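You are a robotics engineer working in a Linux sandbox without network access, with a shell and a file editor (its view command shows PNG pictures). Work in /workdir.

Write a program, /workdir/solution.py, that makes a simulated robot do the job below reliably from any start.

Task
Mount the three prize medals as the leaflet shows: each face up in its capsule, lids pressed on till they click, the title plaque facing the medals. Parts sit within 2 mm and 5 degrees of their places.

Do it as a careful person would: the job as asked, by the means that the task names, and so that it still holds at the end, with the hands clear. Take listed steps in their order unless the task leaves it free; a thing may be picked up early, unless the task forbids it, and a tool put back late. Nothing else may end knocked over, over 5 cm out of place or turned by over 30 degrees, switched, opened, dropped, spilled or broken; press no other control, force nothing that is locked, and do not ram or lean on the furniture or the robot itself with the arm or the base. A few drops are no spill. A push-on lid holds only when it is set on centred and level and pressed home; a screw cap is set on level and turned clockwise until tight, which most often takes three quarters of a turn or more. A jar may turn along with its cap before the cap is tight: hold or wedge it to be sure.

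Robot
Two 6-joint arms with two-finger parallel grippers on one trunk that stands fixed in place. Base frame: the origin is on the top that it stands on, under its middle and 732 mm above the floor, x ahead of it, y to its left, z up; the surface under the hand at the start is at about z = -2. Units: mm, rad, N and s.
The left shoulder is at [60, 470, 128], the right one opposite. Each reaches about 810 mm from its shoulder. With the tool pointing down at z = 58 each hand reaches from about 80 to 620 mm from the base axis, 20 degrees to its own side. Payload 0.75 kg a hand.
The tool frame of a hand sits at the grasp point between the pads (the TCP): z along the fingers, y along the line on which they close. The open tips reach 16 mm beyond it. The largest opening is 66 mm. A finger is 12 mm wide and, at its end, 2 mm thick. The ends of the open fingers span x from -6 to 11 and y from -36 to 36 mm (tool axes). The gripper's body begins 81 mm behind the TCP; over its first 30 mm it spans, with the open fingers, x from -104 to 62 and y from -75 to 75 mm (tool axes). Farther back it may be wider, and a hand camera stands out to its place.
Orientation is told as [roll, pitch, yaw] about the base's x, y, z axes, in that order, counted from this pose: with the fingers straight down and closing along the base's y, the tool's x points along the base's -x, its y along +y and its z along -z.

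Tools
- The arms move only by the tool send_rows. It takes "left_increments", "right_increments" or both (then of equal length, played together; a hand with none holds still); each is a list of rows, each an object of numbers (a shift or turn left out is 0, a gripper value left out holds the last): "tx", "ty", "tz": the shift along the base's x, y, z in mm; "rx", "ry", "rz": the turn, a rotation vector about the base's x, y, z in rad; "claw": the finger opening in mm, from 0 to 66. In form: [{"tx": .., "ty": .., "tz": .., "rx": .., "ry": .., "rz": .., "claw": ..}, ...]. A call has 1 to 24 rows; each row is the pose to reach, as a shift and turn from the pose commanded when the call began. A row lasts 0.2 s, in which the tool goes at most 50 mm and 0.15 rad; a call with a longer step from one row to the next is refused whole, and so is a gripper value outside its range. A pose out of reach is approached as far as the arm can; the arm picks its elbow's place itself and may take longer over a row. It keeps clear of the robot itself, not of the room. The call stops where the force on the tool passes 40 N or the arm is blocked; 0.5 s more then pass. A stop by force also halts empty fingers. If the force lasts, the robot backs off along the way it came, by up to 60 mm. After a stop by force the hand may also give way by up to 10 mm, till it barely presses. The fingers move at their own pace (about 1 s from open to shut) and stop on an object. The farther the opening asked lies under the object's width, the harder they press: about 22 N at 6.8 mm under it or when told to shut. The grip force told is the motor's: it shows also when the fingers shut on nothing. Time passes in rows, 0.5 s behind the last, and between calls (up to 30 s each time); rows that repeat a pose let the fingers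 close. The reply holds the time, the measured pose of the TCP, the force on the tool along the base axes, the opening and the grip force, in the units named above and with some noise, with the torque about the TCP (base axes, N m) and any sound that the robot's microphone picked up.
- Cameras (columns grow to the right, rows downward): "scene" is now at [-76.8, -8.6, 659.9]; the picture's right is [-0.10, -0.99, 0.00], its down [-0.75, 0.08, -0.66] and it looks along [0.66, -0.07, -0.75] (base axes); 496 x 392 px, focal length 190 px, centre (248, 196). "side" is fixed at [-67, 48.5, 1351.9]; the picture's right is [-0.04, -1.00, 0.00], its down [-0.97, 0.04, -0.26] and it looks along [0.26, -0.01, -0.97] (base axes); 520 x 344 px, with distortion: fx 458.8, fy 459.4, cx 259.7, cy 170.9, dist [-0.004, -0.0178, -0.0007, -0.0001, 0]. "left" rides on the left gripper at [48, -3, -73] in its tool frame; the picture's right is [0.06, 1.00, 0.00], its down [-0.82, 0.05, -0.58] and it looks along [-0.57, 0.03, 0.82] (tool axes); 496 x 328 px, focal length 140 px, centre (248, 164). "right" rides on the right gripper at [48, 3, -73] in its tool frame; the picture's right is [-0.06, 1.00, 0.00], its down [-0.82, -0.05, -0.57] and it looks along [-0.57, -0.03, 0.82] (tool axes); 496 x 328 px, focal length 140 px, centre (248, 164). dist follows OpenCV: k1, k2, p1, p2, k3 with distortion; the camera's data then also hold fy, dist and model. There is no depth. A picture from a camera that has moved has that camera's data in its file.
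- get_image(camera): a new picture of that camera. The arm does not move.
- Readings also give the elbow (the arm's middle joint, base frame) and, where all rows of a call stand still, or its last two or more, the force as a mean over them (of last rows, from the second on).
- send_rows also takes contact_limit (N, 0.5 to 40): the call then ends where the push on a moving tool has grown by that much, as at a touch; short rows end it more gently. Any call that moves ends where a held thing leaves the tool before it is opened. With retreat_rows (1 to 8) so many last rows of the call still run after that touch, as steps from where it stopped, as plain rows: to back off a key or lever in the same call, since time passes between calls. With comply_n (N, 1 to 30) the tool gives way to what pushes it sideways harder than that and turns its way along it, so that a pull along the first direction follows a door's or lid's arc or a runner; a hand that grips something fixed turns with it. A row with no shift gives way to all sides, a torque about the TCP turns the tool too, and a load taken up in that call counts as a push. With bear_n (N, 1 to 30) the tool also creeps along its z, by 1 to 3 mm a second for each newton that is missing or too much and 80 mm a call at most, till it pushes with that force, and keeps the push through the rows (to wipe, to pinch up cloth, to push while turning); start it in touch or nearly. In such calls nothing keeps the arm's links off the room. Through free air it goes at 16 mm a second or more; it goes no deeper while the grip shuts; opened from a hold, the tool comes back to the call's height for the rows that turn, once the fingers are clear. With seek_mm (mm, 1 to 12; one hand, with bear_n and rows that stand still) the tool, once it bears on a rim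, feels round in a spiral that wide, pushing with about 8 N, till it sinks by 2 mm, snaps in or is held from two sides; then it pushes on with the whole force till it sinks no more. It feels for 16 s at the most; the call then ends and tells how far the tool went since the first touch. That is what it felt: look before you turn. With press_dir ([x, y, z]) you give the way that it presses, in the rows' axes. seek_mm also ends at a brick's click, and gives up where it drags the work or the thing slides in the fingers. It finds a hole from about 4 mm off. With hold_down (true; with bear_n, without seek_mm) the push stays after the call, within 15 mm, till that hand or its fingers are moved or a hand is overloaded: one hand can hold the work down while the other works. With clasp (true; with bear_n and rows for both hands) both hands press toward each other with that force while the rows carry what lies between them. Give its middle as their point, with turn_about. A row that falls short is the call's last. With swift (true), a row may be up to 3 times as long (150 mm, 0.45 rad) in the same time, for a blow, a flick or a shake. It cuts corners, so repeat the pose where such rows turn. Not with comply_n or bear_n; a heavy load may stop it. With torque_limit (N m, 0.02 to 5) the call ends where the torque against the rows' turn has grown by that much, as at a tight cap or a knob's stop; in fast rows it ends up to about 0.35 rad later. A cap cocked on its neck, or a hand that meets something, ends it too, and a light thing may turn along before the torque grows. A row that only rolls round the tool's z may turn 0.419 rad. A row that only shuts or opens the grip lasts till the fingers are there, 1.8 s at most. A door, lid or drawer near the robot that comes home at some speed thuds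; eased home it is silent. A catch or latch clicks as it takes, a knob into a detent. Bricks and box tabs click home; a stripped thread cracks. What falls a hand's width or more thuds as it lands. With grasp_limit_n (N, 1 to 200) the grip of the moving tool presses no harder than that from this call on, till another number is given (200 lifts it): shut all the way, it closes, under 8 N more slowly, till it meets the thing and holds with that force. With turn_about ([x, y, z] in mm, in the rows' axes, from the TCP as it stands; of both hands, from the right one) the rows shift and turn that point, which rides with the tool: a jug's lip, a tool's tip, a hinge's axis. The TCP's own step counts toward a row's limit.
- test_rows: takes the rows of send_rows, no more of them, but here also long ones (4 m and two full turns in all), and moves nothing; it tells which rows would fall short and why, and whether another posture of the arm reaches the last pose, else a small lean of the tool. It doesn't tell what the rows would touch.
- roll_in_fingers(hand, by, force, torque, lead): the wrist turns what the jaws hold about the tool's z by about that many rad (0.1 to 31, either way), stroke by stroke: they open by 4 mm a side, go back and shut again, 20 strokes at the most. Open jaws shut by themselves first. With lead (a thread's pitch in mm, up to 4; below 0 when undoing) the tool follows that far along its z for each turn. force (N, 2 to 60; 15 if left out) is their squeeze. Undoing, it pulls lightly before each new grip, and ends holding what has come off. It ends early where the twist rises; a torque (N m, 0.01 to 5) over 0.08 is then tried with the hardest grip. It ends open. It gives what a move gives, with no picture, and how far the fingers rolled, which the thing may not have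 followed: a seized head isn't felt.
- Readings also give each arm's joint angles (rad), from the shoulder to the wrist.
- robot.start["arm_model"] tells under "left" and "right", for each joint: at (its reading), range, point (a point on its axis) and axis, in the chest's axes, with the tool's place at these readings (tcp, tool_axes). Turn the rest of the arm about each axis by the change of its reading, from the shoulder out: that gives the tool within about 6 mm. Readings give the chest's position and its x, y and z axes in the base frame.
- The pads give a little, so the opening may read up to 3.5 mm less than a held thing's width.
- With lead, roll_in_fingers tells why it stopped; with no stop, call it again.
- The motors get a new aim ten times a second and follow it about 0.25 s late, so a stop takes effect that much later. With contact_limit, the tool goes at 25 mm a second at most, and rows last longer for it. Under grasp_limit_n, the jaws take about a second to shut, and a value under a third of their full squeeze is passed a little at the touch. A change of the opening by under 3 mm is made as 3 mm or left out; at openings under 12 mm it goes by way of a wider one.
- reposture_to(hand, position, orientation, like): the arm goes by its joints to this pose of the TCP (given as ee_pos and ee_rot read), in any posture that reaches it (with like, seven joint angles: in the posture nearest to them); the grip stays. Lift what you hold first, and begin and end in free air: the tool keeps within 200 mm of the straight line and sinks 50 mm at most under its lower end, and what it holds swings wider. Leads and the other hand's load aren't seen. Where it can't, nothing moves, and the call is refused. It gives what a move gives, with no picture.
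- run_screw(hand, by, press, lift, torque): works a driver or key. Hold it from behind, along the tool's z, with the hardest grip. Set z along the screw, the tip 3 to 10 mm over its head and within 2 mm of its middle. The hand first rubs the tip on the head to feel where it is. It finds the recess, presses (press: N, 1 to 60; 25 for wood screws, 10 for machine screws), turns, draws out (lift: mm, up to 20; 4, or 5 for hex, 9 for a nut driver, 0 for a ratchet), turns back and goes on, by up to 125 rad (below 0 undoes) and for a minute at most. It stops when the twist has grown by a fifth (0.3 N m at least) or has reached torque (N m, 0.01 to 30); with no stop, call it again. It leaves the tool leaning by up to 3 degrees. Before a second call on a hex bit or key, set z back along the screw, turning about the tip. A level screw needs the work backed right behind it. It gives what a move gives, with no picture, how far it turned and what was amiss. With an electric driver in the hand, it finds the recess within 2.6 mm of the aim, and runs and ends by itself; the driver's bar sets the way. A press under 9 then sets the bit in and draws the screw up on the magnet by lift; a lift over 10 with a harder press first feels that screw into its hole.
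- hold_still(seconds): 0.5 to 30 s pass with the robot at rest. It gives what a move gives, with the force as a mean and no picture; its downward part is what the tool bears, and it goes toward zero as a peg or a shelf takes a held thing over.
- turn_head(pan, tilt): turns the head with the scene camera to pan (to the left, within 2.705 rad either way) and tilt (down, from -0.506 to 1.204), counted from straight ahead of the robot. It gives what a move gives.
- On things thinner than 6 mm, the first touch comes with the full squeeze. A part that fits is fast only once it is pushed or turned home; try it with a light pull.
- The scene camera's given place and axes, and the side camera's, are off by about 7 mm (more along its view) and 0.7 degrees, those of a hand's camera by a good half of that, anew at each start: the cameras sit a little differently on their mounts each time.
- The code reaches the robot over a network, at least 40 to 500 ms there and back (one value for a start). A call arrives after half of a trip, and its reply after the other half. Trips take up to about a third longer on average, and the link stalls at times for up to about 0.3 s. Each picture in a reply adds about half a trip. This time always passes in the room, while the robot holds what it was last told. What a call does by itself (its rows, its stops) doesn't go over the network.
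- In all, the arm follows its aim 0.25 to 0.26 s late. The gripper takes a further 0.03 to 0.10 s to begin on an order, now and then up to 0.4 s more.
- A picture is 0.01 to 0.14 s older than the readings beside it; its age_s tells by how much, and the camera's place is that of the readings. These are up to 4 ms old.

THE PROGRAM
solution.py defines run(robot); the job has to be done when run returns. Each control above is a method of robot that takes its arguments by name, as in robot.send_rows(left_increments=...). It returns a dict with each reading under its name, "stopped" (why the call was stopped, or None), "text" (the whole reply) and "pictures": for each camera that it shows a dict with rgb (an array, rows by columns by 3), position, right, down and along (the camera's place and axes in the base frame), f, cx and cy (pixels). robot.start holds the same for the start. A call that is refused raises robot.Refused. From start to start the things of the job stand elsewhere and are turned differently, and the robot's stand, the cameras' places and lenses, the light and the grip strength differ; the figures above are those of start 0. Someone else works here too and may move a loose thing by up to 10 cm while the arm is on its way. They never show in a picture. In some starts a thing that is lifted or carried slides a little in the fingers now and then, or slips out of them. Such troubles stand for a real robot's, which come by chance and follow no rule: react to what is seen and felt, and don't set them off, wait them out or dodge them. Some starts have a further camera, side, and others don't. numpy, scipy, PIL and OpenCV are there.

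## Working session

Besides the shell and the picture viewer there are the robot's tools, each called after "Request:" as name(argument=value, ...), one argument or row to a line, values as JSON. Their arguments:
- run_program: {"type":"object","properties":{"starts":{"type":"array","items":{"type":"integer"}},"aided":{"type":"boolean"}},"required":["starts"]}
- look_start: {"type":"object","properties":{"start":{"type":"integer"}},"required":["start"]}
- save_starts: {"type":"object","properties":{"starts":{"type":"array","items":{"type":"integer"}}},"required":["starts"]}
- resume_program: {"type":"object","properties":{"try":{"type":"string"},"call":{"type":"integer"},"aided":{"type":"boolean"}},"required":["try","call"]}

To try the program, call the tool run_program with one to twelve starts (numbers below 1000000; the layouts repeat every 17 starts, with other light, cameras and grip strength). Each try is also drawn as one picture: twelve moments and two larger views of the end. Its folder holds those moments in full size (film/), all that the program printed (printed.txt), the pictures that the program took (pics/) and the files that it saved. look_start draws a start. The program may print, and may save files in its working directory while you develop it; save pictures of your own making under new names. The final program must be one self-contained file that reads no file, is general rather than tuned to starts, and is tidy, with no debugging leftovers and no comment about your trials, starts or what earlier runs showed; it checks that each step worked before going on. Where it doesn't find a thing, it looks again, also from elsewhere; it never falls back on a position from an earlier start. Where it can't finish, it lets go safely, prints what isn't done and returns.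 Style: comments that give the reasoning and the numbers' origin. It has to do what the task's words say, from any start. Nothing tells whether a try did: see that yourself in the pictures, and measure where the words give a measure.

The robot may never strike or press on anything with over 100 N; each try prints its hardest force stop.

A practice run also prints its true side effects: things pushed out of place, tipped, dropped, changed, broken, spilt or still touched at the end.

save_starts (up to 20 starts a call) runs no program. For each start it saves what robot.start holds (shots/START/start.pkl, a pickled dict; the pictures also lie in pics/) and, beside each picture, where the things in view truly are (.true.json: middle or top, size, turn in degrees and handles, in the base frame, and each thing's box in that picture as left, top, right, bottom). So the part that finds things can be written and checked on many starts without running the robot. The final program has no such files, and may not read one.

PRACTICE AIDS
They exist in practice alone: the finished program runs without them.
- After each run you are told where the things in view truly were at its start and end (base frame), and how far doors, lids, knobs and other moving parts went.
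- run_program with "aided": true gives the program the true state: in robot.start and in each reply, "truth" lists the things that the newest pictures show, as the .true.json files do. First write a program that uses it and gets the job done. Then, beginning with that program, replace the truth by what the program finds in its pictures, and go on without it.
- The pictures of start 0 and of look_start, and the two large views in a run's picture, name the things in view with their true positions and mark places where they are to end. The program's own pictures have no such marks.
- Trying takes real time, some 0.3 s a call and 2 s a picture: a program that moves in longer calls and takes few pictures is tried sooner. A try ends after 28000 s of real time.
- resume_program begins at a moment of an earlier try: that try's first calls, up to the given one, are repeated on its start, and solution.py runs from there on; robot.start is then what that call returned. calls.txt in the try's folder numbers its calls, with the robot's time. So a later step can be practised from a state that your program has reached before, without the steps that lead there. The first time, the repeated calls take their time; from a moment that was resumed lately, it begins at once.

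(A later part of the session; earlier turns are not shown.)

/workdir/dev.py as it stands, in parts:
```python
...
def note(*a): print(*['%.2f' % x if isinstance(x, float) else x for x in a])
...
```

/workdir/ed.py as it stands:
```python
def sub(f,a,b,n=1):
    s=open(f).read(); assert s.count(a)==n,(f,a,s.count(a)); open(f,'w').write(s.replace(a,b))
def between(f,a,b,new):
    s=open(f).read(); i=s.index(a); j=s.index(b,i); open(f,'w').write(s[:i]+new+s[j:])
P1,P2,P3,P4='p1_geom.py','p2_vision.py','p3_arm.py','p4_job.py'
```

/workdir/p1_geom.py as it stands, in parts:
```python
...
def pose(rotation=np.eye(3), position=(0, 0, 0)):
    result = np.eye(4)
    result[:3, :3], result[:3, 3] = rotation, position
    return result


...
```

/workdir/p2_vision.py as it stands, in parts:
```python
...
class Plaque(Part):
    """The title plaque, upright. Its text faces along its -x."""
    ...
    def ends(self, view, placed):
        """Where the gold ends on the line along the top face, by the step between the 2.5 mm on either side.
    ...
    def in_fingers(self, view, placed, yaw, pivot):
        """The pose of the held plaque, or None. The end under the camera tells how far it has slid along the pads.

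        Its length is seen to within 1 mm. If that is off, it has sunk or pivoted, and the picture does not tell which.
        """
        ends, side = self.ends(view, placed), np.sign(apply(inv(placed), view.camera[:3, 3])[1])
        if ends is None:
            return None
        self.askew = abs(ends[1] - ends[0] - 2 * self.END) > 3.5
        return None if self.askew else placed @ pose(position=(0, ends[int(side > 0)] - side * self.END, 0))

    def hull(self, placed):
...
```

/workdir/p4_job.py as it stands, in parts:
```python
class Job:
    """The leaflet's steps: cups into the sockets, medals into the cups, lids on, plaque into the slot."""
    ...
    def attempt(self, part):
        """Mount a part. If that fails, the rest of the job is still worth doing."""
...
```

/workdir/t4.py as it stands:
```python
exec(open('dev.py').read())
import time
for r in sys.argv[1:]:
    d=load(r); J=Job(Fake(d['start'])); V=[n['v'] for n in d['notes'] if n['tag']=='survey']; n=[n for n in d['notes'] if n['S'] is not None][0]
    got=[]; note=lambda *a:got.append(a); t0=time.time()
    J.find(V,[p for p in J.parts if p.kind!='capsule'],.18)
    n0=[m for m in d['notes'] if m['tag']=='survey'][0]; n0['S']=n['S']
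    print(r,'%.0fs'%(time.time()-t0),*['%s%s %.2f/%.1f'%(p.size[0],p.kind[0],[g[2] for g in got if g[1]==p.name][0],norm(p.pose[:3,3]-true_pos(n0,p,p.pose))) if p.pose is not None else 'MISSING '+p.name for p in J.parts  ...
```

View /workdir/v/a.png

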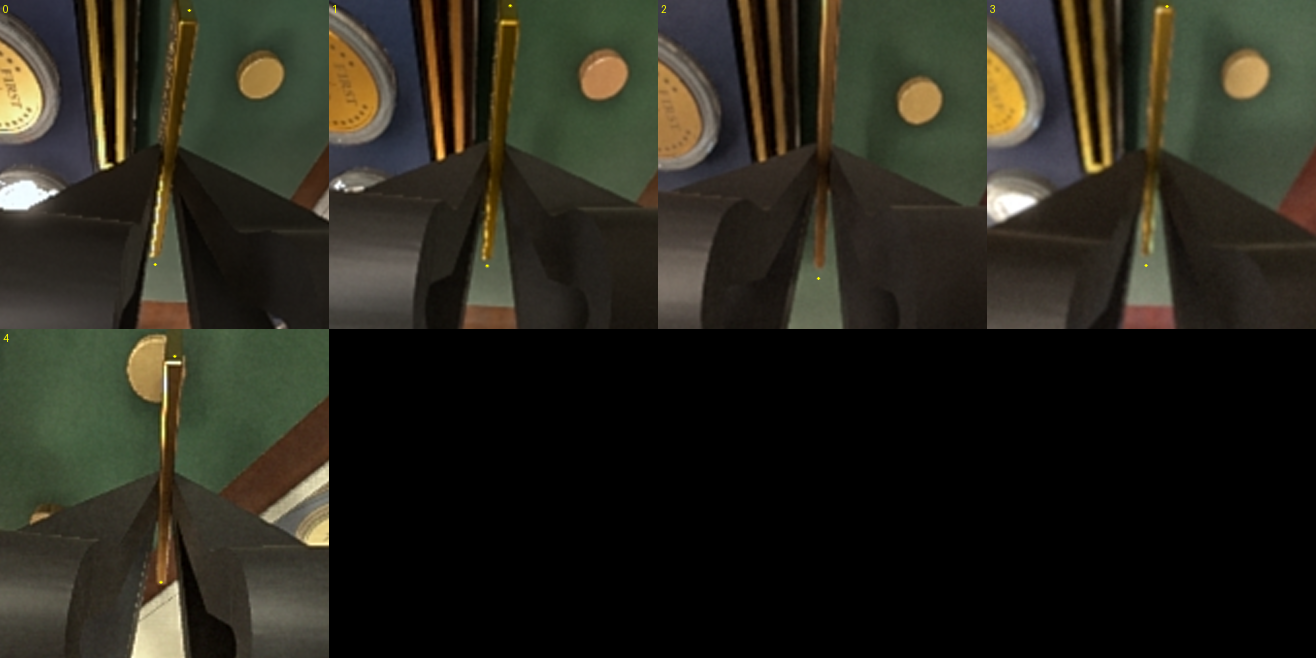

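```bash
cd /workdir && cat > e.py <<'E'
from ed import *
sub(P2,'''        if ends is None:
            return None
        self.askew = abs(ends[1] - ends[0] - 2 * self.END) > 3.5
        return None if self.askew else placed @ pose(position=(0, ends[int(side > 0)] - side * self.END, 0))
''','''        self.askew = ends is not None and abs(ends[1] - ends[0] - 2 * self.END) > 3.5
        if ends is None or self.askew:
            return None
        return placed @ pose(position=(0, ends[int(side > 0)] - side * self.END, 0))
''')
E
python3 e.py; cat mk.sh t_drop.py; cat > t_plq.py <<'E'
_pick = Job.pick
def pick(self, arm, part, yaw, lean):
    part.picks = getattr(part, 'picks', 0) + 1
    _pick(self, arm, part, yaw, lean)
Job.pick = pick
_inf = Plaque.in_fingers
def inf(self, *a):
    r = _inf(self, *a)
    note('   askew', self.askew)
    if self.picks < 3: self.askew = True; return None
    return r
Plaque.in_fingers = inf
Job.mount_all = lambda self: self.attempt(self.parts[-1])
E
./mk.sh t_plq.py; tail -9 o3.txt | cut -c1-150; pgrep -f t4.py
```

```text
cat p1_geom.py p2_vision.py p3_arm.py p4_job.py "$@" rec.py > solution.py


_carry, _send = Job.carry, Arm.send
_rng = [None]
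def _carry2(self, arm, target):
    if _rng[0] is None: _rng[0] = np.random.default_rng(int(abs(self.robot.start['left_ee_pos'][0] * 10 + self.robot.start['right_ee_pos'][1] * 1000)))
    arm.drop = not getattr(arm.part, 'dropped', False) and arm.part.kind != 'capsule'
    arm.part.dropped = True
    _carry(self, arm, target)
def _send2(self, commands, claw=None, **options):
    if not getattr(self, 'drop', False): return _send(self, commands, claw, **options)
    self.drop = False
    k = int(_rng[0].integers(1, min(len(commands) - 1, 22)))
    rows = self.rows((commands + commands[-1:] * 2)[:k + 2])
    for row in list(rows.values())[0][k:]: row['claw'] = min(66, self.part.width + 10)
    self.read(self.robot.send_rows(**rows))
    self.read(self.robot.send_rows(**{self.side + '_increments': [{'tz': 0.0}]}))
    self.command = None
    raise Trouble('TEST left the tool row %d of %d' % (k, len(commands)))
Job.carry, Arm.send = _carry2, _send2
031_start175 15s lc 0.32/1.0 sc 0.23/2.0 mc 0.31/1.3 lm 0.35/0.5 sm 0.36/0.2 mm 0.30/0.2 ll 0.26/1.9 sl 0.36/5.0 ml 0.34/1.1 tp 0.29/3.2
031_start176 16s lc 0.35/2.1 sc 0.38/1.3 mc 0.35/2.5 lm 0.34/0.5 sm 0.34/0.8 mm 0.31/0.5 ll 0.24/0.5 sl 0.35/3.2 ml 0.30/0.4 tp 0.29/1.3
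031_start177 17s lc 0.35/0.5 sc 0.38/0.7 mc 0.28/1.0 lm 0.34/2.6 sm 0.30/0.8 mm 0.29/0.2 ll 0.25/1.0 sl 0.37/3.8 ml 0.35/4.0 MISSING title plaque
031_start178 17s lc 0.35/2.3 sc 0.33/1.9 mc 0.25/1.7 lm 0.36/0.5 sm 0.35/0.5 mm 0.33/0.2 ll 0.30/2.2 sl 0.38/5.5 ml 0.35/1.0 tp 0.31/2.5
031_start179 17s lc 0.39/1.3 sc 0.35/2.2 mc 0.35/2.1 lm 0.33/0.6 sm 0.31/0.8 mm 0.29/0.5 ll 0.32/2.8 sl 0.36/2.9 ml 0.32/4.5 tp 0.28/2.0
034_start188 20s lc 0.38/1.8 sc 0.28/0.9 mc 0.32/1.3 lm 0.35/0.4 sm 0.34/0.4 mm 0.33/0.2 ll 0.25/0.9 sl 0.35/4.5 ml 0.29/2.1 MISSING title plaque
034_start189 19s lc 0.37/1.7 sc 0.37/0.7 mc 0.35/2.9 lm 0.34/0.3 sm 0.35/0.1 mm 0.32/0.2 ll 0.30/3.2 sl 0.37/3.8 ml 0.28/2.2 tp 0.24/3.5
034_start190 19s lc 0.37/1.0 sc 0.33/3.8 mc 0.35/2.4 lm 0.35/0.7 sm 0.35/0.9 mm 0.34/0.2 MISSING large lid sl 0.38/1.8 ml 0.33/3.8 tp 0.23/2.4
034_start191 17s lc 0.39/0.8 sc 0.35/3.1 mc 0.39/2.3 lm 0.34/1.2 sm 0.35/0.2 mm 0.34/1.0 ll 0.34/1.0 sl 0.33/0.3 ml 0.24/1.4 tp 0.28/2.6
10974
```

Request:
run_program(
  starts=[200,201,202,203,204,205,206,207,208,209,210,211],
  aided=true,
)

```text
start 200: the program ran to its end; ended at 177 s after 92 calls; force stops 0; side effects: none; picture: runs/037_start200/film.png
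truly, at the start (base frame, mm): small capsule cup middle [264.0, 352.0, 20.0], turned 69.0 degrees; bronze prize medal middle [360.0, 43.0, 23.0], turned -93.0 degrees; large capsule cup middle [295.0, 254.0, 20.0], turned 69.0 degrees; gold prize medal middle [356.0, -47.0, 23.0], turned -93.0 degrees; medium capsule cup middle [341.0, 323.0, 20.0], turned 4.0 degrees; silver prize medal middle [365.0, 138.0, 23.0], turned -93.0 degrees; title plaque middle [394.0, 257.0, 27.0], turned -93.0 degrees; small capsule lid middle [291.0, -136.0, 16.0], turned -139.0 degrees; large capsule lid middle [225.0, -246.0, 16.0], turned 147.0 degrees; medium capsule lid middle [217.0, -122.0, 16.0], turned -93.0 degrees; numbering press knob middle [251.0, -527.0, 72.0], turned to -0.0 degrees (shut 0.0, open 18.0); numbering press middle [255.0, -527.0, 40.0], turned -93.0 degrees; postage printer print key middle [528.0, -331.0, 127.0], slid to -0.0 (shut 0.0, open 3.0); library seal press lever middle [288.0, 622.0, 130.0], turned to -0.0 degrees (shut 0.0, open 26.0); postcard bundle middle [552.0, -557.0, 52.0], turned -112.0 degrees; sleeve heat sealer bar middle [587.0, 377.0, 93.0], turned to -0.0 degrees (shut 0.0, open 24.0)
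truly, at the end (base frame, mm): small capsule cup middle [264.0, 352.0, 20.0], turned 69.0 degrees; bronze prize medal middle [360.0, 43.0, 23.0], turned -93.0 degrees; large capsule cup middle [295.0, 254.0, 20.0], turned 69.0 degrees; gold prize medal middle [356.0, -47.0, 23.0], turned -93.0 degrees; medium capsule cup middle [341.0, 324.0, 20.0], turned 4.0 degrees; silver prize medal middle [365.0, 138.0, 23.0], turned -93.0 degrees; title plaque middle [289.0, 48.0, 43.0], turned -93.0 degrees; small capsule lid middle [291.0, -136.0, 16.0], turned -139.0 degrees; large capsule lid middle [225.0, -246.0, 16.0], turned 147.0 degrees; medium capsule lid middle [217.0, -122.0, 16.0], turned -93.0 degrees; numbering press knob middle [251.0, -527.0, 72.0], turned to -0.0 degrees (shut 0.0, open 18.0); library seal press lever middle [288.0, 622.0, 130.0], turned to -0.0 degrees (shut 0.0, open 26.0); numbering press middle [255.0, -527.0, 40.0], turned -93.0 degrees; library seal press seal die middle [315.0, 621.0, 56.0], slid to -0.0 (shut 0.0, open 16.0); postage printer print key middle [528.0, -331.0, 127.0], slid to -0.0 (shut 0.0, open 3.0); library seal press middle [315.0, 621.0, 47.0], turned -93.0 degrees
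truly, parts that move: numbering press knob turns from 0 (shut) to 18 (open) degrees: -0 at the start, -0 to -0 on the way, -0 at the end; postage printer print key slides from 0 (shut) to 3 (open) mm: -0 at the start, -0 to -0 on the way, -0 at the end; library seal press lever turns from 0 (shut) to 26 (open) degrees: -0 at the start, -0 to -0 on the way, -0 at the end; sleeve heat sealer bar turns from 0 (shut) to 24 (open) degrees: -0 at the start, -0 to -0 on the way, -0 at the end; library seal press seal die slides from 0 (shut) to 16 (open) mm: -0 at the start, -0 to -0 on the way, -0 at the end
Not done: large cup, small cup, medium cup, large medal, small medal, medium medal, large lid, small lid, medium lid, large capsule, small capsule, medium capsule

start 201: the program ran to its end; ended at 190 s after 110 calls; force stops 0; side effects: none; picture: runs/037_start201/film.png
truly, at the start (base frame, mm): small capsule cup middle [174.0, 216.0, 14.0], turned 161.0 degrees; bronze prize medal middle [347.0, -70.0, 24.0], turned -97.0 degrees; large capsule cup middle [263.0, 111.0, 21.0], turned 1.0 degrees; gold prize medal middle [336.0, -159.0, 24.0], turned -97.0 degrees; medium capsule cup middle [389.0, 230.0, 21.0], turned -109.0 degrees; silver prize medal middle [358.0, 24.0, 24.0], turned -97.0 degrees; title plaque middle [394.0, 141.0, 28.0], turned -97.0 degrees; small capsule lid middle [289.0, -238.0, 17.0], turned 53.0 degrees; large capsule lid middle [139.0, -255.0, 17.0], turned 18.0 degrees; medium capsule lid middle [279.0, -318.0, 17.0], turned -127.0 degrees; medal board middle [282.0, -63.0, 10.0], turned -97.0 degrees; medal stand middle [237.0, -57.0, 25.0], turned -97.0 degrees; medal leaflet middle [556.0, -102.0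, 131.0], turned -94.0 degrees; sleeve heat sealer bar middle [595.0, 248.0, 94.0], turned to -0.0 degrees (shut 0.0, open 24.0); library seal press lever middle [313.0, 513.0, 131.0], turned to -0.0 degrees (shut 0.0, open 26.0); sleeve heat sealer middle [584.0, 250.0, 36.0], turned -97.0 degrees
truly, at the end (base frame, mm): small capsule cup middle [174.0, 216.0, 14.0], turned 161.0 degrees; bronze prize medal middle [347.0, -70.0, 24.0], turned -97.0 degrees; large capsule cup middle [263.0, 111.0, 21.0], turned 1.0 degrees; gold prize medal middle [336.0, -159.0, 24.0], turned -97.0 degrees; medium capsule cup middle [389.0, 230.0, 21.0], turned -109.0 degrees; silver prize medal middle [358.0, 24.0, 24.0], turned -97.0 degrees; title plaque middle [276.0, -61.0, 44.0], turned -96.0 degrees; small capsule lid middle [289.0, -238.0, 17.0], turned 53.0 degrees; large capsule lid middle [139.0, -255.0, 17.0], turned 18.0 degrees; medium capsule lid middle [279.0, -318.0, 17.0], turned -127.0 degrees; library seal press lever middle [313.0, 513.0, 131.0], turned to -0.0 degrees (shut 0.0, open 26.0); library seal press seal die middle [340.0, 510.0, 57.0], slid to -0.0 (shut 0.0, open 16.0); postage printer print key middle [489.0, -454.0, 128.0], slid to -0.0 (shut 0.0, open 3.0); library seal press middle [340.0, 510.0, 48.0], turned -97.0 degrees; numbering press knob middle [201.0, -632.0, 73.0], turned to -0.0 degrees (shut 0.0, open 18.0); postage printer middle [502.0, -456.0, 61.0], turned -97.0 degrees
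truly, parts that move: sleeve heat sealer bar turns from 0 (shut) to 24 (open) degrees: -0 at the start, -0 to -0 on the way, -0 at the end; library seal press lever turns from 0 (shut) to 26 (open) degrees: -0 at the start, -0 to -0 on the way, -0 at the end; library seal press seal die slides from 0 (shut) to 16 (open) mm: -0 at the start, -0 to -0 on the way, -0 at the end; postage printer print key slides from 0 (shut) to 3 (open) mm: -0 at the start, -0 to -0 on the way, -0 at the end; numbering press knob turns from 0 (shut) to 18 (open) degrees: -0 at the start, -0 to -0 on the way, -0 at the end; hole punch lever turns from 0 (shut) to 20 (open) degrees: -0 at the start, -0 to -0 on the way, -0 at the end
Not done: large cup, small cup, medium cup, large medal, small medal, medium medal, large lid, small lid, medium lid, large capsule, small capsule, medium capsule

start 202: the program ran to its end; ended at 219 s after 120 calls; force stops 0; side effects: none; picture: runs/037_start202/film.png
truly, at the start (base frame, mm): small capsule cup middle [399.0, 243.0, 18.0], turned -88.0 degrees; bronze prize medal middle [351.0, -71.0, 25.0], turned -96.0 degrees; large capsule cup middle [280.0, 95.0, 22.0], turned 82.0 degrees; gold prize medal middle [341.0, -161.0, 25.0], turned -96.0 degrees; medium capsule cup middle [322.0, 176.0, 22.0], turned 71.0 degrees; silver prize medal middle [361.0, 23.0, 25.0], turned -96.0 degrees; title plaque middle [398.0, 140.0, 30.0], turned -96.0 degrees; small capsule lid middle [326.0, -251.0, 18.0], turned -71.0 degrees; large capsule lid middle [148.0, -344.0, 18.0], turned 175.0 degrees; medium capsule lid middle [324.0, -365.0, 18.0], turned 56.0 degrees; medal stand middle [242.0, -59.0, 27.0], turned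 -96.0 degrees; medal board middle [286.0, -64.0, 12.0], turned -96.0 degrees; medal leaflet middle [528.0, -125.0, 132.0], turned -95.0 degrees; sleeve heat sealer bar middle [597.0, 248.0, 96.0], turned to -0.0 degrees (shut 0.0, open 24.0); sleeve heat sealer middle [586.0, 250.0, 38.0], turned -96.0 degrees; library seal press lever middle [314.0, 512.0, 132.0], turned to -0.0 degrees (shut 0.0, open 26.0)
truly, at the end (base frame, mm): small capsule cup middle [399.0, 243.0, 18.0], turned -88.0 degrees; bronze prize medal middle [351.0, -71.0, 25.0], turned -96.0 degrees; large capsule cup middle [280.0, 95.0, 22.0], turned 82.0 degrees; gold prize medal middle [341.0, -161.0, 25.0], turned -96.0 degrees; medium capsule cup middle [322.0, 176.0, 22.0], turned 71.0 degrees; silver prize medal middle [361.0, 23.0, 25.0], turned -96.0 degrees; title plaque middle [281.0, -62.0, 46.0], turned -96.0 degrees; small capsule lid middle [326.0, -251.0, 18.0], turned -71.0 degrees; large capsule lid middle [148.0, -344.0, 17.0], turned 174.0 degrees; medium capsule lid middle [324.0, -365.0, 18.0], turned 56.0 degrees; library seal press lever middle [314.0, 512.0, 132.0], turned to -0.0 degrees (shut 0.0, open 26.0); library seal press seal die middle [341.0, 509.0, 58.0], slid to -0.0 (shut 0.0, open 16.0); postage printer print key middle [495.0, -455.0, 130.0], slid to -0.0 (shut 0.0, open 3.0); library seal press middle [341.0, 509.0, 50.0], turned -96.0 degrees; numbering press knob middle [207.0, -634.0, 75.0], turned to -0.0 degrees (shut 0.0, open 18.0); postage printer middle [508.0, -456.0, 62.0], turned -96.0 degrees
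truly, parts that move: sleeve heat sealer bar turns from 0 (shut) to 24 (open) degrees: -0 at the start, -0 to -0 on the way, -0 at the end; library seal press lever turns from 0 (shut) to 26 (open) degrees: -0 at the start, -0 to -0 on the way, -0 at the end; library seal press seal die slides from 0 (shut) to 16 (open) mm: -0 at the start, -0 to -0 on the way, -0 at the end; postage printer print key slides from 0 (shut) to 3 (open) mm: -0 at the start, -0 to -0 on the way, -0 at the end; numbering press knob turns from 0 (shut) to 18 (open) degrees: -0 at the start, -0 to -0 on the way, -0 at the end; hole punch lever turns from 0 (shut) to 20 (open) degrees: -0 at the start, -0 to -0 on the way, -0 at the end
Not done: large cup, small cup, medium cup, large medal, small medal, medium medal, large lid, small lid, medium lid, large capsule, small capsule, medium capsule

start 203: the program ran to its end; ended at 227 s after 113 calls; force stops 0; side effects: none; picture: runs/037_start203/film.png
truly, at the start (base frame, mm): small capsule cup middle [146.0, 311.0, 14.0], turned -157.0 degrees; bronze prize medal middle [374.0, 68.0, 21.0], turned -83.0 degrees; large capsule cup middle [245.0, 244.0, 18.0], turned 100.0 degrees; gold prize medal middle [385.0, -21.0, 21.0], turned -83.0 degrees; medium capsule cup middle [295.0, 364.0, 18.0], turned -118.0 degrees; silver prize medal middle [363.0, 162.0, 21.0], turned -83.0 degrees; title plaque middle [372.0, 284.0, 26.0], turned -83.0 degrees; small capsule lid middle [390.0, -177.0, 14.0], turned 45.0 degrees; large capsule lid middle [243.0, -228.0, 14.0], turned 119.0 degrees; medium capsule lid middle [310.0, -124.0, 14.0], turned 99.0 degrees; numbering press knob middle [363.0, -512.0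, 71.0], turned to -0.0 degrees (shut 0.0, open 18.0); numbering press middle [367.0, -512.0, 39.0], turned -83.0 degrees; sleeve heat sealer bar middle [541.0, 436.0, 92.0], turned to -0.0 degrees (shut 0.0, open 24.0); sleeve heat sealer middle [530.0, 434.0, 34.0], turned -83.0 degrees; postage printer print key middle [603.0, -272.0, 126.0], slid to -0.0 (shut 0.0, open 3.0); picture postcard middle [667.0, 531.0, 304.0], turned -83.0 degrees
truly, at the end (base frame, mm): small capsule cup middle [146.0, 311.0, 14.0], turned -157.0 degrees; bronze prize medal middle [374.0, 68.0, 21.0], turned -83.0 degrees; large capsule cup middle [245.0, 244.0, 18.0], turned 100.0 degrees; gold prize medal middle [385.0, -21.0, 21.0], turned -83.0 degrees; medium capsule cup middle [295.0, 364.0, 18.0], turned -118.0 degrees; silver prize medal middle [363.0, 162.0, 21.0], turned -83.0 degrees; title plaque middle [304.0, 59.0, 42.0], turned -83.0 degrees; small capsule lid middle [390.0, -177.0, 14.0], turned 45.0 degrees; large capsule lid middle [243.0, -228.0, 14.0], turned 119.0 degrees; medium capsule lid middle [310.0, -124.0, 14.0], turned 99.0 degrees; numbering press knob middle [363.0, -512.0, 71.0], turned to -0.0 degrees (shut 0.0, open 18.0); library seal press lever middle [206.0, 627.0, 128.0], turned to -0.0 degrees (shut 0.0, open 26.0); numbering press middle [367.0, -512.0, 39.0], turned -83.0 degrees; library seal press seal die middle [232.0, 630.0, 55.0], slid to -0.0 (shut 0.0, open 16.0); sleeve heat sealer bar middle [541.0, 436.0, 92.0], turned to -0.0 degrees (shut 0.0, open 24.0); library seal press middle [232.0, 630.0, 46.0], turned -83.0 degrees
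truly, parts that move: numbering press knob turns from 0 (shut) to 18 (open) degrees: -0 at the start, -0 to -0 on the way, -0 at the end; sleeve heat sealer bar turns from 0 (shut) to 24 (open) degrees: -0 at the start, -0 to -0 on the way, -0 at the end; postage printer print key slides from 0 (shut) to 3 (open) mm: -0 at the start, -0 to -0 on the way, -0 at the end; library seal press lever turns from 0 (shut) to 26 (open) degrees: -0 at the start, -0 to -0 on the way, -0 at the end; library seal press seal die slides from 0 (shut) to 16 (open) mm: -0 at the start, -0 to -0 on the way, -0 at the end
Not done: large cup, small cup, medium cup, large medal, small medal, medium medal, large lid, small lid, medium lid, large capsule, small capsule, medium capsule

start 204: the program ran to its end; ended at 226 s after 115 calls; force stops 0; side effects: none; picture: runs/037_start204/film.png
truly, at the start (base frame, mm): small capsule cup middle [248.0, 296.0, 20.0], turned -15.0 degrees; bronze prize medal middle [383.0, 2.0, 23.0], turned -96.0 degrees; large capsule cup middle [267.0, 190.0, 20.0], turned -96.0 degrees; gold prize medal middle [374.0, -87.0, 23.0], turned -96.0 degrees; medium capsule cup middle [316.0, 295.0, 20.0], turned -161.0 degrees; silver prize medal middle [393.0, 97.0, 23.0], turned -96.0 degrees; title plaque middle [428.0, 214.0, 28.0], turned -96.0 degrees; small capsule lid middle [381.0, -193.0, 16.0], turned 84.0 degrees; large capsule lid middle [161.0, -301.0, 10.0], turned -45.0 degrees; medium capsule lid middle [169.0, -154.0, 13.0], turned -169.0 degrees; medal stand middle [274.0, 13.0, 25.0], turned -96.0 degrees; medal board middle [319.0, 9.0, 10.0], turned -96.0 degrees; library seal press lever middle [342.0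, 585.0, 130.0], turned to -0.0 degrees (shut 0.0, open 26.0); library seal press seal die middle [369.0, 582.0, 56.0], slid to -0.0 (shut 0.0, open 16.0); library seal press middle [369.0, 582.0, 48.0], turned -96.0 degrees; medal leaflet middle [584.0, -15.0, 130.0], turned -100.0 degrees
truly, at the end (base frame, mm): small capsule cup middle [248.0, 296.0, 20.0], turned -15.0 degrees; bronze prize medal middle [383.0, 2.0, 23.0], turned -96.0 degrees; large capsule cup middle [267.0, 190.0, 20.0], turned -96.0 degrees; gold prize medal middle [374.0, -87.0, 23.0], turned -96.0 degrees; medium capsule cup middle [316.0, 295.0, 20.0], turned -161.0 degrees; silver prize medal middle [393.0, 97.0, 23.0], turned -96.0 degrees; title plaque middle [313.0, 10.0, 44.0], turned -96.0 degrees; small capsule lid middle [381.0, -193.0, 16.0], turned 84.0 degrees; large capsule lid middle [161.0, -301.0, 10.0], turned -45.0 degrees; medium capsule lid middle [169.0, -154.0, 13.0], turned -169.0 degrees; library seal press lever middle [342.0, 585.0, 130.0], turned to -0.0 degrees (shut 0.0, open 26.0); numbering press knob middle [244.0, -562.0, 73.0], turned to -0.0 degrees (shut 0.0, open 18.0); library seal press seal die middle [369.0, 582.0, 56.0], slid to -0.0 (shut 0.0, open 16.0); numbering press middle [248.0, -562.0, 41.0], turned -96.0 degrees; postage printer print key middle [531.0, -380.0, 128.0], slid to -0.0 (shut 0.0, open 3.0); library seal press middle [369.0, 582.0, 48.0], turned -96.0 degrees
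truly, parts that move: library seal press lever turns from 0 (shut) to 26 (open) degrees: -0 at the start, -0 to -0 on the way, -0 at the end; library seal press seal die slides from 0 (shut) to 16 (open) mm: -0 at the start, -0 to -0 on the way, -0 at the end; numbering press knob turns from 0 (shut) to 18 (open) degrees: -0 at the start, -0 to -0 on the way, -0 at the end; postage printer print key slides from 0 (shut) to 3 (open) mm: -0 at the start, -0 to -0 on the way, -0 at the end; sleeve heat sealer bar turns from 0 (shut) to 24 (open) degrees: -0 at the start, -0 to -0 on the way, -0 at the end
Not done: large cup, small cup, medium cup, large medal, small medal, medium medal, large lid, small lid, medium lid, large capsule, small capsule, medium capsule

start 205: the program ran to its end; ended at 215 s after 116 calls; force stops 0; side effects: none; picture: runs/037_start205/film.png
truly, at the start (base frame, mm): small capsule cup middle [173.0, 211.0, 6.0], turned -27.0 degrees; bronze prize medal middle [371.0, -68.0, 16.0], turned -92.0 degrees; large capsule cup middle [331.0, 191.0, 13.0], turned -10.0 degrees; gold prize medal middle [368.0, -158.0, 16.0], turned -92.0 degrees; medium capsule cup middle [253.0, 256.0, 9.0], turned -89.0 degrees; silver prize medal middle [374.0, 27.0, 16.0], turned -92.0 degrees; title plaque middle [401.0, 146.0, 21.0], turned -92.0 degrees; small capsule lid middle [332.0, -234.0, 9.0], turned 131.0 degrees; large capsule lid middle [204.0, -383.0, 6.0], turned 56.0 degrees; medium capsule lid middle [170.0, -241.0, 7.0], turned 43.0 degrees; postage printer print key middle [546.0, -439.0, 121.0], slid to -0.0 (shut 0.0, open 3.0); library seal press lever middle [288.0, 510.0, 124.0], turned to -0.0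 degrees (shut 0.0, open 26.0); postage printer middle [558.0, -439.0, 53.0], turned -92.0 degrees; sleeve heat sealer bar middle [591.0, 270.0, 87.0], turned to -0.0 degrees (shut 0.0, open 24.0); numbering press knob middle [273.0, -640.0, 66.0], turned to -0.0 degrees (shut 0.0, open 18.0); library seal press seal die middle [315.0, 509.0, 50.0], slid to -0.0 (shut 0.0, open 16.0)
truly, at the end (base frame, mm): small capsule cup middle [173.0, 211.0, 6.0], turned -27.0 degrees; bronze prize medal middle [371.0, -68.0, 16.0], turned -92.0 degrees; large capsule cup middle [331.0, 191.0, 13.0], turned -10.0 degrees; gold prize medal middle [368.0, -158.0, 16.0], turned -92.0 degrees; medium capsule cup middle [253.0, 257.0, 9.0], turned -89.0 degrees; silver prize medal middle [374.0, 27.0, 16.0], turned -92.0 degrees; title plaque middle [300.0, -65.0, 37.0], turned -92.0 degrees; small capsule lid middle [332.0, -234.0, 9.0], turned 131.0 degrees; large capsule lid middle [204.0, -383.0, 6.0], turned 56.0 degrees; medium capsule lid middle [170.0, -240.0, 7.0], turned 43.0 degrees; library seal press lever middle [288.0, 510.0, 124.0], turned to -0.0 degrees (shut 0.0, open 26.0); library seal press seal die middle [315.0, 509.0, 50.0], slid to -0.0 (shut 0.0, open 16.0); library seal press middle [315.0, 509.0, 41.0], turned -92.0 degrees; numbering press knob middle [273.0, -640.0, 66.0], turned to -0.0 degrees (shut 0.0, open 18.0); postage printer print key middle [546.0, -439.0, 121.0], slid to -0.0 (shut 0.0, open 3.0); numbering press middle [277.0, -640.0, 34.0], turned -92.0 degrees
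truly, parts that move: postage printer print key slides from 0 (shut) to 3 (open) mm: -0 at the start, -0 to -0 on the way, -0 at the end; library seal press lever turns from 0 (shut) to 26 (open) degrees: -0 at the start, -0 to -0 on the way, -0 at the end; sleeve heat sealer bar turns from 0 (shut) to 24 (open) degrees: -0 at the start, -0 to -0 on the way, -0 at the end; numbering press knob turns from 0 (shut) to 18 (open) degrees: -0 at the start, -0 to -0 on the way, -0 at the end; library seal press seal die slides from 0 (shut) to 16 (open) mm: -0 at the start, -0 to -0 on the way, -0 at the end; hole punch lever turns from 0 (shut) to 20 (open) degrees: -0 at the start, -0 to -0 on the way, -0 at the end; coin counting bank zero key slides from 0 (shut) to 3 (open) mm: -0 at the start, -0 to -0 on the way, -0 at the end
Not done: large cup, small cup, medium cup, large medal, small medal, medium medal, large lid, small lid, medium lid, large capsule, small capsule, medium capsule

start 206: the program ran to its end; ended at 202 s after 119 calls; force stops 0; side effects: none; picture: runs/037_start206/film.png
truly, at the start (base frame, mm): small capsule cup middle [229.0, 273.0, 13.0], turned 105.0 degrees; bronze prize medal middle [366.0, 5.0, 16.0], turned -94.0 degrees; large capsule cup middle [316.0, 286.0, 13.0], turned -2.0 degrees; gold prize medal middle [360.0, -85.0, 16.0], turned -94.0 degrees; medium capsule cup middle [458.0, 245.0, 7.0], turned 172.0 degrees; silver prize medal middle [372.0, 100.0, 16.0], turned -94.0 degrees; title plaque middle [402.0, 218.0, 20.0], turned -94.0 degrees; small capsule lid middle [359.0, -220.0, 9.0], turned 61.0 degrees; large capsule lid middle [226.0, -302.0, 7.0], turned 83.0 degrees; medium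 capsule lid middle [158.0, -167.0, 6.0], turned 179.0 degrees; medal stand middle [256.0, 12.0, 17.0], turned -94.0 degrees; medal board middle [301.0, 9.0, 2.0], turned -94.0 degrees; medal leaflet middle [556.0, -55.0, 123.0], turned -97.0 degrees; sleeve heat sealer bar middle [597.0, 336.0, 87.0], turned to -0.0 degrees (shut 0.0, open 24.0); library seal press lever middle [301.0, 585.0, 123.0], turned to -0.0 degrees (shut 0.0, open 26.0); sleeve heat sealer middle [586.0, 337.0, 28.0], turned -94.0 degrees
truly, at the end (base frame, mm): small capsule cup middle [229.0, 273.0, 13.0], turned 105.0 degrees; bronze prize medal middle [366.0, 5.0, 16.0], turned -94.0 degrees; large capsule cup middle [315.0, 286.0, 13.0], turned -2.0 degrees; gold prize medal middle [360.0, -85.0, 16.0], turned -94.0 degrees; medium capsule cup middle [458.0, 245.0, 7.0], turned 172.0 degrees; silver prize medal middle [372.0, 100.0, 16.0], turned -94.0 degrees; title plaque middle [295.0, 11.0, 36.0], turned -93.0 degrees; small capsule lid middle [359.0, -220.0, 9.0], turned 61.0 degrees; large capsule lid middle [226.0, -302.0, 7.0], turned 83.0 degrees; medium capsule lid middle [158.0, -167.0, 6.0], turned 179.0 degrees; library seal press lever middle [301.0, 585.0, 123.0], turned to -0.0 degrees (shut 0.0, open 26.0); numbering press knob middle [250.0, -564.0, 65.0], turned to -0.0 degrees (shut 0.0, open 18.0); library seal press seal die middle [328.0, 584.0, 49.0], slid to -0.0 (shut 0.0, open 16.0); postage printer print key middle [529.0, -371.0, 120.0], slid to -0.0 (shut 0.0, open 3.0); numbering press middle [254.0, -564.0, 33.0], turned -94.0 degrees; library seal press middle [328.0, 584.0, 40.0], turned -94.0 degrees
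truly, parts that move: sleeve heat sealer bar turns from 0 (shut) to 24 (open) degrees: -0 at the start, -0 to -0 on the way, -0 at the end; library seal press lever turns from 0 (shut) to 26 (open) degrees: -0 at the start, -0 to -0 on the way, -0 at the end; library seal press seal die slides from 0 (shut) to 16 (open) mm: -0 at the start, -0 to -0 on the way, -0 at the end; numbering press knob turns from 0 (shut) to 18 (open) degrees: -0 at the start, -0 to -0 on the way, -0 at the end; postage printer print key slides from 0 (shut) to 3 (open) mm: -0 at the start, -0 to -0 on the way, -0 at the end
Not done: large cup, small cup, medium cup, large medal, small medal, medium medal, large lid, small lid, medium lid, large capsule, small capsule, medium capsule

start 207: the program ran to its end; ended at 198 s after 103 calls; force stops 0; side effects: none; picture: runs/037_start207/film.png
truly, at the start (base frame, mm): small capsule cup middle [418.0, 278.0, 9.0], turned 48.0 degrees; bronze prize medal middle [366.0, 32.0, 18.0], turned -85.0 degrees; large capsule cup middle [298.0, 247.0, 15.0], turned 95.0 degrees; gold prize medal middle [373.0, -58.0, 18.0], turned -85.0 degrees; medium capsule cup middle [326.0, 335.0, 15.0], turned -46.0 degrees; silver prize medal middle [358.0, 127.0, 18.0], turned -85.0 degrees; title plaque middle [371.0, 248.0, 23.0], turned -85.0 degrees; small capsule lid middle [411.0, -169.0, 11.0], turned -179.0 degrees; large capsule lid middle [214.0, -286.0, 8.0], turned 76.0 degrees; medium capsule lid middle [311.0, -292.0, 8.0], turned 14.0 degrees; numbering press knob middle [332.0, -548.0, 68.0], turned to -0.0 degrees (shut 0.0, open 18.0); numbering press middle [336.0, -547.0, 36.0], turned -85.0 degrees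; postage printer print key middle [580.0, -317.0, 123.0], slid to -0.0 (shut 0.0, open 3.0); postcard bundle middle [634.0, -538.0, 48.0], turned -104.0 degrees; postcard bundle middle [623.0, -529.0, 26.0], turned -78.0 degrees; postage printer middle [593.0, -316.0, 55.0], turned -85.0 degrees
truly, at the end (base frame, mm): small capsule cup middle [418.0, 278.0, 9.0], turned 48.0 degrees; bronze prize medal middle [366.0, 32.0, 18.0], turned -85.0 degrees; large capsule cup middle [298.0, 247.0, 15.0], turned 95.0 degrees; gold prize medal middle [373.0, -58.0, 18.0], turned -85.0 degrees; medium capsule cup middle [326.0, 335.0, 15.0], turned -46.0 degrees; silver prize medal middle [358.0, 126.0, 18.0], turned -85.0 degrees; title plaque middle [295.0, 26.0, 39.0], turned -86.0 degrees; small capsule lid middle [411.0, -169.0, 11.0], turned -179.0 degrees; large capsule lid middle [214.0, -286.0, 8.0], turned 76.0 degrees; medium capsule lid middle [311.0, -292.0, 8.0], turned 14.0 degrees; numbering press knob middle [332.0, -548.0, 68.0], turned to -0.0 degrees (shut 0.0, open 18.0); library seal press lever middle [219.0, 597.0, 125.0], turned to -0.0 degrees (shut 0.0, open 26.0); library seal press seal die middle [246.0, 599.0, 51.0], slid to -0.0 (shut 0.0, open 16.0); numbering press middle [336.0, -547.0, 36.0], turned -85.0 degrees; library seal press middle [246.0, 599.0, 43.0], turned -85.0 degrees; sleeve heat sealer bar middle [547.0, 393.0, 89.0], turned to -0.0 degrees (shut 0.0, open 24.0)
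truly, parts that move: numbering press knob turns from 0 (shut) to 18 (open) degrees: -0 at the start, -0 to -0 on the way, -0 at the end; postage printer print key slides from 0 (shut) to 3 (open) mm: -0 at the start, -0 to -0 on the way, -0 at the end; library seal press lever turns from 0 (shut) to 26 (open) degrees: -0 at the start, -0 to -0 on the way, -0 at the end; library seal press seal die slides from 0 (shut) to 16 (open) mm: -0 at the start, -0 to -0 on the way, -0 at the end; sleeve heat sealer bar turns from 0 (shut) to 24 (open) degrees: -0 at the start, -0 to -0 on the way, -0 at the end
Not done: large cup, small cup, medium cup, large medal, small medal, medium medal, large lid, small lid, medium lid, large capsule, small capsule, medium capsule

start 208: the program ran to its end; ended at 203 s after 105 calls; force stops 0; side effects: none; picture: runs/037_start208/film.png
truly, at the start (base frame, mm): small capsule cup middle [447.0, 216.0, 21.0], turned -8.0 degrees; bronze prize medal middle [383.0, -4.0, 24.0], turned -91.0 degrees; large capsule cup middle [300.0, 188.0, 21.0], turned 31.0 degrees; gold prize medal middle [381.0, -94.0, 24.0], turned -91.0 degrees; medium capsule cup middle [328.0, 267.0, 21.0], turned -106.0 degrees; silver prize medal middle [386.0, 91.0, 24.0], turned -91.0 degrees; title plaque middle [412.0, 210.0, 28.0], turned -91.0 degrees; small capsule lid middle [405.0, -198.0, 17.0], turned 82.0 degrees; large capsule lid middle [265.0, -308.0, 17.0], turned -89.0 degrees; medium capsule lid middle [173.0, -177.0, 11.0], turned -148.0 degrees; medal stand middle [273.0, -2.0, 25.0], turned -91.0 degrees; medal board middle [318.0, -3.0, 10.0], turned -91.0 degrees; medal leaflet middle [586.0, -49.0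, 131.0], turned -95.0 degrees; library seal press lever middle [297.0, 573.0, 131.0], turned to -0.0 degrees (shut 0.0, open 26.0); sleeve heat sealer bar middle [601.0, 335.0, 95.0], turned to -0.0 degrees (shut 0.0, open 24.0); picture postcard middle [727.0, -78.0, 307.0], turned -91.0 degrees
truly, at the end (base frame, mm): small capsule cup middle [447.0, 216.0, 21.0], turned -8.0 degrees; bronze prize medal middle [383.0, -5.0, 24.0], turned -91.0 degrees; large capsule cup middle [300.0, 188.0, 21.0], turned 31.0 degrees; gold prize medal middle [381.0, -94.0, 24.0], turned -91.0 degrees; medium capsule cup middle [328.0, 267.0, 21.0], turned -106.0 degrees; silver prize medal middle [386.0, 90.0, 24.0], turned -91.0 degrees; title plaque middle [312.0, -4.0, 44.0], turned -92.0 degrees; small capsule lid middle [405.0, -198.0, 17.0], turned 82.0 degrees; large capsule lid middle [265.0, -308.0, 17.0], turned -89.0 degrees; medium capsule lid middle [173.0, -177.0, 11.0], turned -148.0 degrees; library seal press lever middle [297.0, 573.0, 131.0], turned to -0.0 degrees (shut 0.0, open 26.0); numbering press knob middle [288.0, -577.0, 73.0], turned to -0.0 degrees (shut 0.0, open 18.0); library seal press seal die middle [324.0, 572.0, 57.0], slid to -0.0 (shut 0.0, open 16.0); library seal press middle [324.0, 572.0, 48.0], turned -91.0 degrees; numbering press middle [292.0, -577.0, 41.0], turned -91.0 degrees; postage printer print key middle [560.0, -374.0, 128.0], slid to -0.0 (shut 0.0, open 3.0)
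truly, parts that move: library seal press lever turns from 0 (shut) to 26 (open) degrees: -0 at the start, -0 to -0 on the way, -0 at the end; sleeve heat sealer bar turns from 0 (shut) to 24 (open) degrees: -0 at the start, -0 to -0 on the way, -0 at the end; library seal press seal die slides from 0 (shut) to 16 (open) mm: -0 at the start, -0 to -0 on the way, -0 at the end; numbering press knob turns from 0 (shut) to 18 (open) degrees: -0 at the start, -0 to -0 on the way, -0 at the end; postage printer print key slides from 0 (shut) to 3 (open) mm: -0 at the start, -0 to -0 on the way, -0 at the end
Not done: large cup, small cup, medium cup, large medal, small medal, medium medal, large lid, small lid, medium lid, large capsule, small capsule, medium capsule

start 209: the program ran to its end; ended at 448 s after 273 calls; force stops 0; side effects: none; picture: runs/037_start209/film.png
truly, at the start (base frame, mm): small capsule cup middle [232.0, 197.0, 20.0], turned 96.0 degrees; bronze prize medal middle [400.0, -92.0, 23.0], turned -90.0 degrees; large capsule cup middle [254.0, 124.0, 20.0], turned -170.0 degrees; gold prize medal middle [400.0, -182.0, 23.0], turned -90.0 degrees; medium capsule cup middle [415.0, 206.0, 20.0], turned -2.0 degrees; silver prize medal middle [399.0, 3.0, 23.0], turned -90.0 degrees; title plaque middle [421.0, 123.0, 27.0], turned -90.0 degrees; small capsule lid middle [392.0, -342.0, 16.0], turned -51.0 degrees; large capsule lid middle [245.0, -370.0, 16.0], turned 61.0 degrees; medium capsule lid middle [266.0, -266.0, 16.0], turned -90.0 degrees; medal stand middle [290.0, -93.0, 24.0], turned -90.0 degrees; medal board middle [335.0, -93.0, 9.0], turned -90.0 degrees; medal leaflet middle [596.0, -158.0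, 130.0], turned -88.0 degrees; library seal press lever middle [294.0, 482.0, 130.0], turned to -0.0 degrees (shut 0.0, open 26.0); sleeve heat sealer bar middle [606.0, 254.0, 93.0], turned to -0.0 degrees (shut 0.0, open 24.0); sleeve heat sealer middle [595.0, 254.0, 35.0], turned -90.0 degrees
truly, at the end (base frame, mm): small capsule cup middle [232.0, 197.0, 20.0], turned 96.0 degrees; bronze prize medal middle [400.0, -92.0, 23.0], turned -90.0 degrees; large capsule cup middle [254.0, 124.0, 20.0], turned -170.0 degrees; gold prize medal middle [400.0, -182.0, 23.0], turned -90.0 degrees; medium capsule cup middle [415.0, 206.0, 20.0], turned -2.0 degrees; silver prize medal middle [399.0, 3.0, 23.0], turned -90.0 degrees; title plaque middle [421.0, 123.0, 27.0], turned -90.0 degrees; small capsule lid middle [392.0, -342.0, 16.0], turned -51.0 degrees; large capsule lid middle [245.0, -370.0, 16.0], turned 61.0 degrees; medium capsule lid middle [266.0, -266.0, 16.0], turned -90.0 degrees; library seal press lever middle [294.0, 482.0, 130.0], turned to -0.0 degrees (shut 0.0, open 26.0); library seal press seal die middle [321.0, 482.0, 56.0], slid to -0.0 (shut 0.0, open 16.0); library seal press middle [321.0, 482.0, 47.0], turned -90.0 degrees; numbering press knob middle [324.0, -668.0, 72.0], turned to -0.0 degrees (shut 0.0, open 18.0); coin counting bank zero key middle [531.0, 539.0, 77.0], slid to -0.0 (shut 0.0, open 3.0); postage printer print key middle [589.0, -456.0, 127.0], slid to -0.0 (shut 0.0, open 3.0)
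truly, parts that move: library seal press lever turns from 0 (shut) to 26 (open) degrees: -0 at the start, -0 to -0 on the way, -0 at the end; sleeve heat sealer bar turns from 0 (shut) to 24 (open) degrees: -0 at the start, -0 to -0 on the way, -0 at the end; library seal press seal die slides from 0 (shut) to 16 (open) mm: -0 at the start, -0 to -0 on the way, -0 at the end; hole punch lever turns from 0 (shut) to 20 (open) degrees: -0 at the start, -0 to -0 on the way, -0 at the end; numbering press knob turns from 0 (shut) to 18 (open) degrees: -0 at the start, -0 to -0 on the way, -0 at the end; coin counting bank zero key slides from 0 (shut) to 3 (open) mm: -0 at the start, -0 to -0 on the way, -0 at the end; postage printer print key slides from 0 (shut) to 3 (open) mm: -0 at the start, -0 to -0 on the way, -0 at the end
title plaque: it is not to be found
Not done: large cup, small cup, medium cup, large medal, small medal, medium medal, large lid, small lid, medium lid, large capsule, small capsule, medium capsule, title plaque

start 210: the program ran to its end; ended at 183 s after 114 calls; force stops 0; side effects: none; picture: runs/037_start210/film.png
truly, at the start (base frame, mm): small capsule cup middle [287.0, 221.0, 17.0], turned 75.0 degrees; bronze prize medal middle [398.0, -2.0, 20.0], turned -95.0 degrees; large capsule cup middle [362.0, 283.0, 17.0], turned 108.0 degrees; gold prize medal middle [389.0, -92.0, 20.0], turned -95.0 degrees; medium capsule cup middle [456.0, 297.0, 17.0], turned 98.0 degrees; silver prize medal middle [407.0, 92.0, 20.0], turned -95.0 degrees; title plaque middle [441.0, 209.0, 25.0], turned -95.0 degrees; small capsule lid middle [414.0, -204.0, 13.0], turned 114.0 degrees; large capsule lid middle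 [262.0, -341.0, -1.0], turned 96.0 degrees; medium capsule lid middle [216.0, -156.0, 13.0], turned 141.0 degrees; medal stand middle [288.0, 8.0, 22.0], turned -95.0 degrees; medal board middle [333.0, 4.0, 7.0], turned -95.0 degrees; medal leaflet middle [592.0, -28.0, 127.0], turned -99.0 degrees; library seal press lever middle [352.0, 580.0, 128.0], turned to -0.0 degrees (shut 0.0, open 26.0); sleeve heat sealer bar middle [639.0, 321.0, 91.0], turned to -0.0 degrees (shut 0.0, open 24.0); library seal press seal die middle [379.0, 577.0, 54.0], slid to -0.0 (shut 0.0, open 16.0)
truly, at the end (base frame, mm): small capsule cup middle [287.0, 221.0, 17.0], turned 75.0 degrees; bronze prize medal middle [398.0, -2.0, 20.0], turned -95.0 degrees; large capsule cup middle [362.0, 283.0, 17.0], turned 108.0 degrees; gold prize medal middle [389.0, -92.0, 20.0], turned -95.0 degrees; medium capsule cup middle [456.0, 297.0, 17.0], turned 98.0 degrees; silver prize medal middle [407.0, 92.0, 20.0], turned -95.0 degrees; title plaque middle [327.0, 4.0, 41.0], turned -96.0 degrees; small capsule lid middle [414.0, -204.0, 13.0], turned 114.0 degrees; large capsule lid middle [262.0, -341.0, -1.0], turned 96.0 degrees; medium capsule lid middle [216.0, -156.0, 13.0], turned 141.0 degrees; library seal press lever middle [352.0, 580.0, 128.0], turned to -0.0 degrees (shut 0.0, open 26.0); numbering press knob middle [263.0, -567.0, 70.0], turned to -0.0 degrees (shut 0.0, open 18.0); library seal press seal die middle [379.0, 577.0, 54.0], slid to -0.0 (shut 0.0, open 16.0); numbering press middle [267.0, -567.0, 38.0], turned -95.0 degrees; postage printer print key middle [548.0, -383.0, 125.0], slid to -0.0 (shut 0.0, open 3.0); library seal press middle [379.0, 577.0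, 45.0], turned -95.0 degrees
truly, parts that move: library seal press lever turns from 0 (shut) to 26 (open) degrees: -0 at the start, -0 to -0 on the way, -0 at the end; sleeve heat sealer bar turns from 0 (shut) to 24 (open) degrees: -0 at the start, -0 to -0 on the way, -0 at the end; library seal press seal die slides from 0 (shut) to 16 (open) mm: -0 at the start, -0 to -0 on the way, -0 at the end; numbering press knob turns from 0 (shut) to 18 (open) degrees: -0 at the start, -0 to -0 on the way, -0 at the end; postage printer print key slides from 0 (shut) to 3 (open) mm: -0 at the start, -0 to -0 on the way, -0 at the end; hole punch lever turns from 0 (shut) to 20 (open) degrees: -0 at the start, -0 to -0 on the way, -0 at the end
Not done: large cup, small cup, medium cup, large medal, small medal, medium medal, large lid, small lid, medium lid, large capsule, small capsule, medium capsule

start 211: the program ran to its end; ended at 185 s after 106 calls; force stops 0; side effects: none; picture: runs/037_start211/film.png
truly, at the start (base frame, mm): small capsule cup middle [250.0, 349.0, 20.0], turned -164.0 degrees; bronze prize medal middle [378.0, 68.0, 23.0], turned -86.0 degrees; large capsule cup middle [182.0, 324.0, 20.0], turned -20.0 degrees; gold prize medal middle [384.0, -22.0, 23.0], turned -86.0 degrees; medium capsule cup middle [174.0, -17.0, 13.0], turned -6.0 degrees; silver prize medal middle [371.0, 163.0, 23.0], turned -86.0 degrees; title plaque middle [385.0, 284.0, 28.0], turned -86.0 degrees; small capsule lid middle [406.0, -151.0, 16.0], turned 166.0 degrees; large capsule lid middle [172.0, -173.0, 2.0], turned 85.0 degrees; medium capsule lid middle [367.0, -236.0, 16.0], turned -64.0 degrees; numbering press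 knob middle [340.0, -512.0, 73.0], turned to -0.0 degrees (shut 0.0, open 18.0); numbering press middle [343.0, -511.0, 41.0], turned -86.0 degrees; postage printer print key middle [590.0, -283.0, 128.0], slid to -0.0 (shut 0.0, open 3.0); postcard bundle middle [642.0, -505.0, 53.0], turned -105.0 degrees; postcard bundle middle [630.0, -495.0, 31.0], turned -79.0 degrees; postcard bundle middle [636.0, -500.0, 9.0], turned -96.0 degrees
truly, at the end (base frame, mm): small capsule cup middle [250.0, 349.0, 20.0], turned -164.0 degrees; bronze prize medal middle [378.0, 68.0, 23.0], turned -86.0 degrees; large capsule cup middle [182.0, 324.0, 20.0], turned -20.0 degrees; gold prize medal middle [384.0, -22.0, 23.0], turned -86.0 degrees; medium capsule cup middle [174.0, -17.0, 13.0], turned -6.0 degrees; silver prize medal middle [371.0, 162.0, 23.0], turned -86.0 degrees; title plaque middle [307.0, 62.0, 44.0], turned -86.0 degrees; small capsule lid middle [406.0, -151.0, 16.0], turned 166.0 degrees; large capsule lid middle [172.0, -173.0, 2.0], turned 85.0 degrees; medium capsule lid middle [367.0, -236.0, 16.0], turned -64.0 degrees; numbering press knob middle [340.0, -512.0, 73.0], turned to -0.0 degrees (shut 0.0, open 18.0); library seal press lever middle [235.0, 634.0, 130.0], turned to -0.0 degrees (shut 0.0, open 26.0); numbering press middle [343.0, -511.0, 41.0], turned -86.0 degrees; library seal press seal die middle [262.0, 636.0, 56.0], slid to -0.0 (shut 0.0, open 16.0); library seal press middle [262.0, 636.0, 48.0], turned -86.0 degrees; sleeve heat sealer bar middle [562.0, 427.0, 94.0], turned to -0.0 degrees (shut 0.0, open 24.0)
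truly, parts that move: numbering press knob turns from 0 (shut) to 18 (open) degrees: -0 at the start, -0 to -0 on the way, -0 at the end; postage printer print key slides from 0 (shut) to 3 (open) mm: -0 at the start, -0 to -0 on the way, -0 at the end; library seal press lever turns from 0 (shut) to 26 (open) degrees: -0 at the start, -0 to -0 on the way, -0 at the end; library seal press seal die slides from 0 (shut) to 16 (open) mm: -0 at the start, -0 to -0 on the way, -0 at the end; sleeve heat sealer bar turns from 0 (shut) to 24 (open) degrees: -0 at the start, -0 to -0 on the way, -0 at the end
Not done: large cup, small cup, medium cup, large medal, small medal, medium medal, large lid, small lid, medium lid, large capsule, small capsule, medium capsule
```

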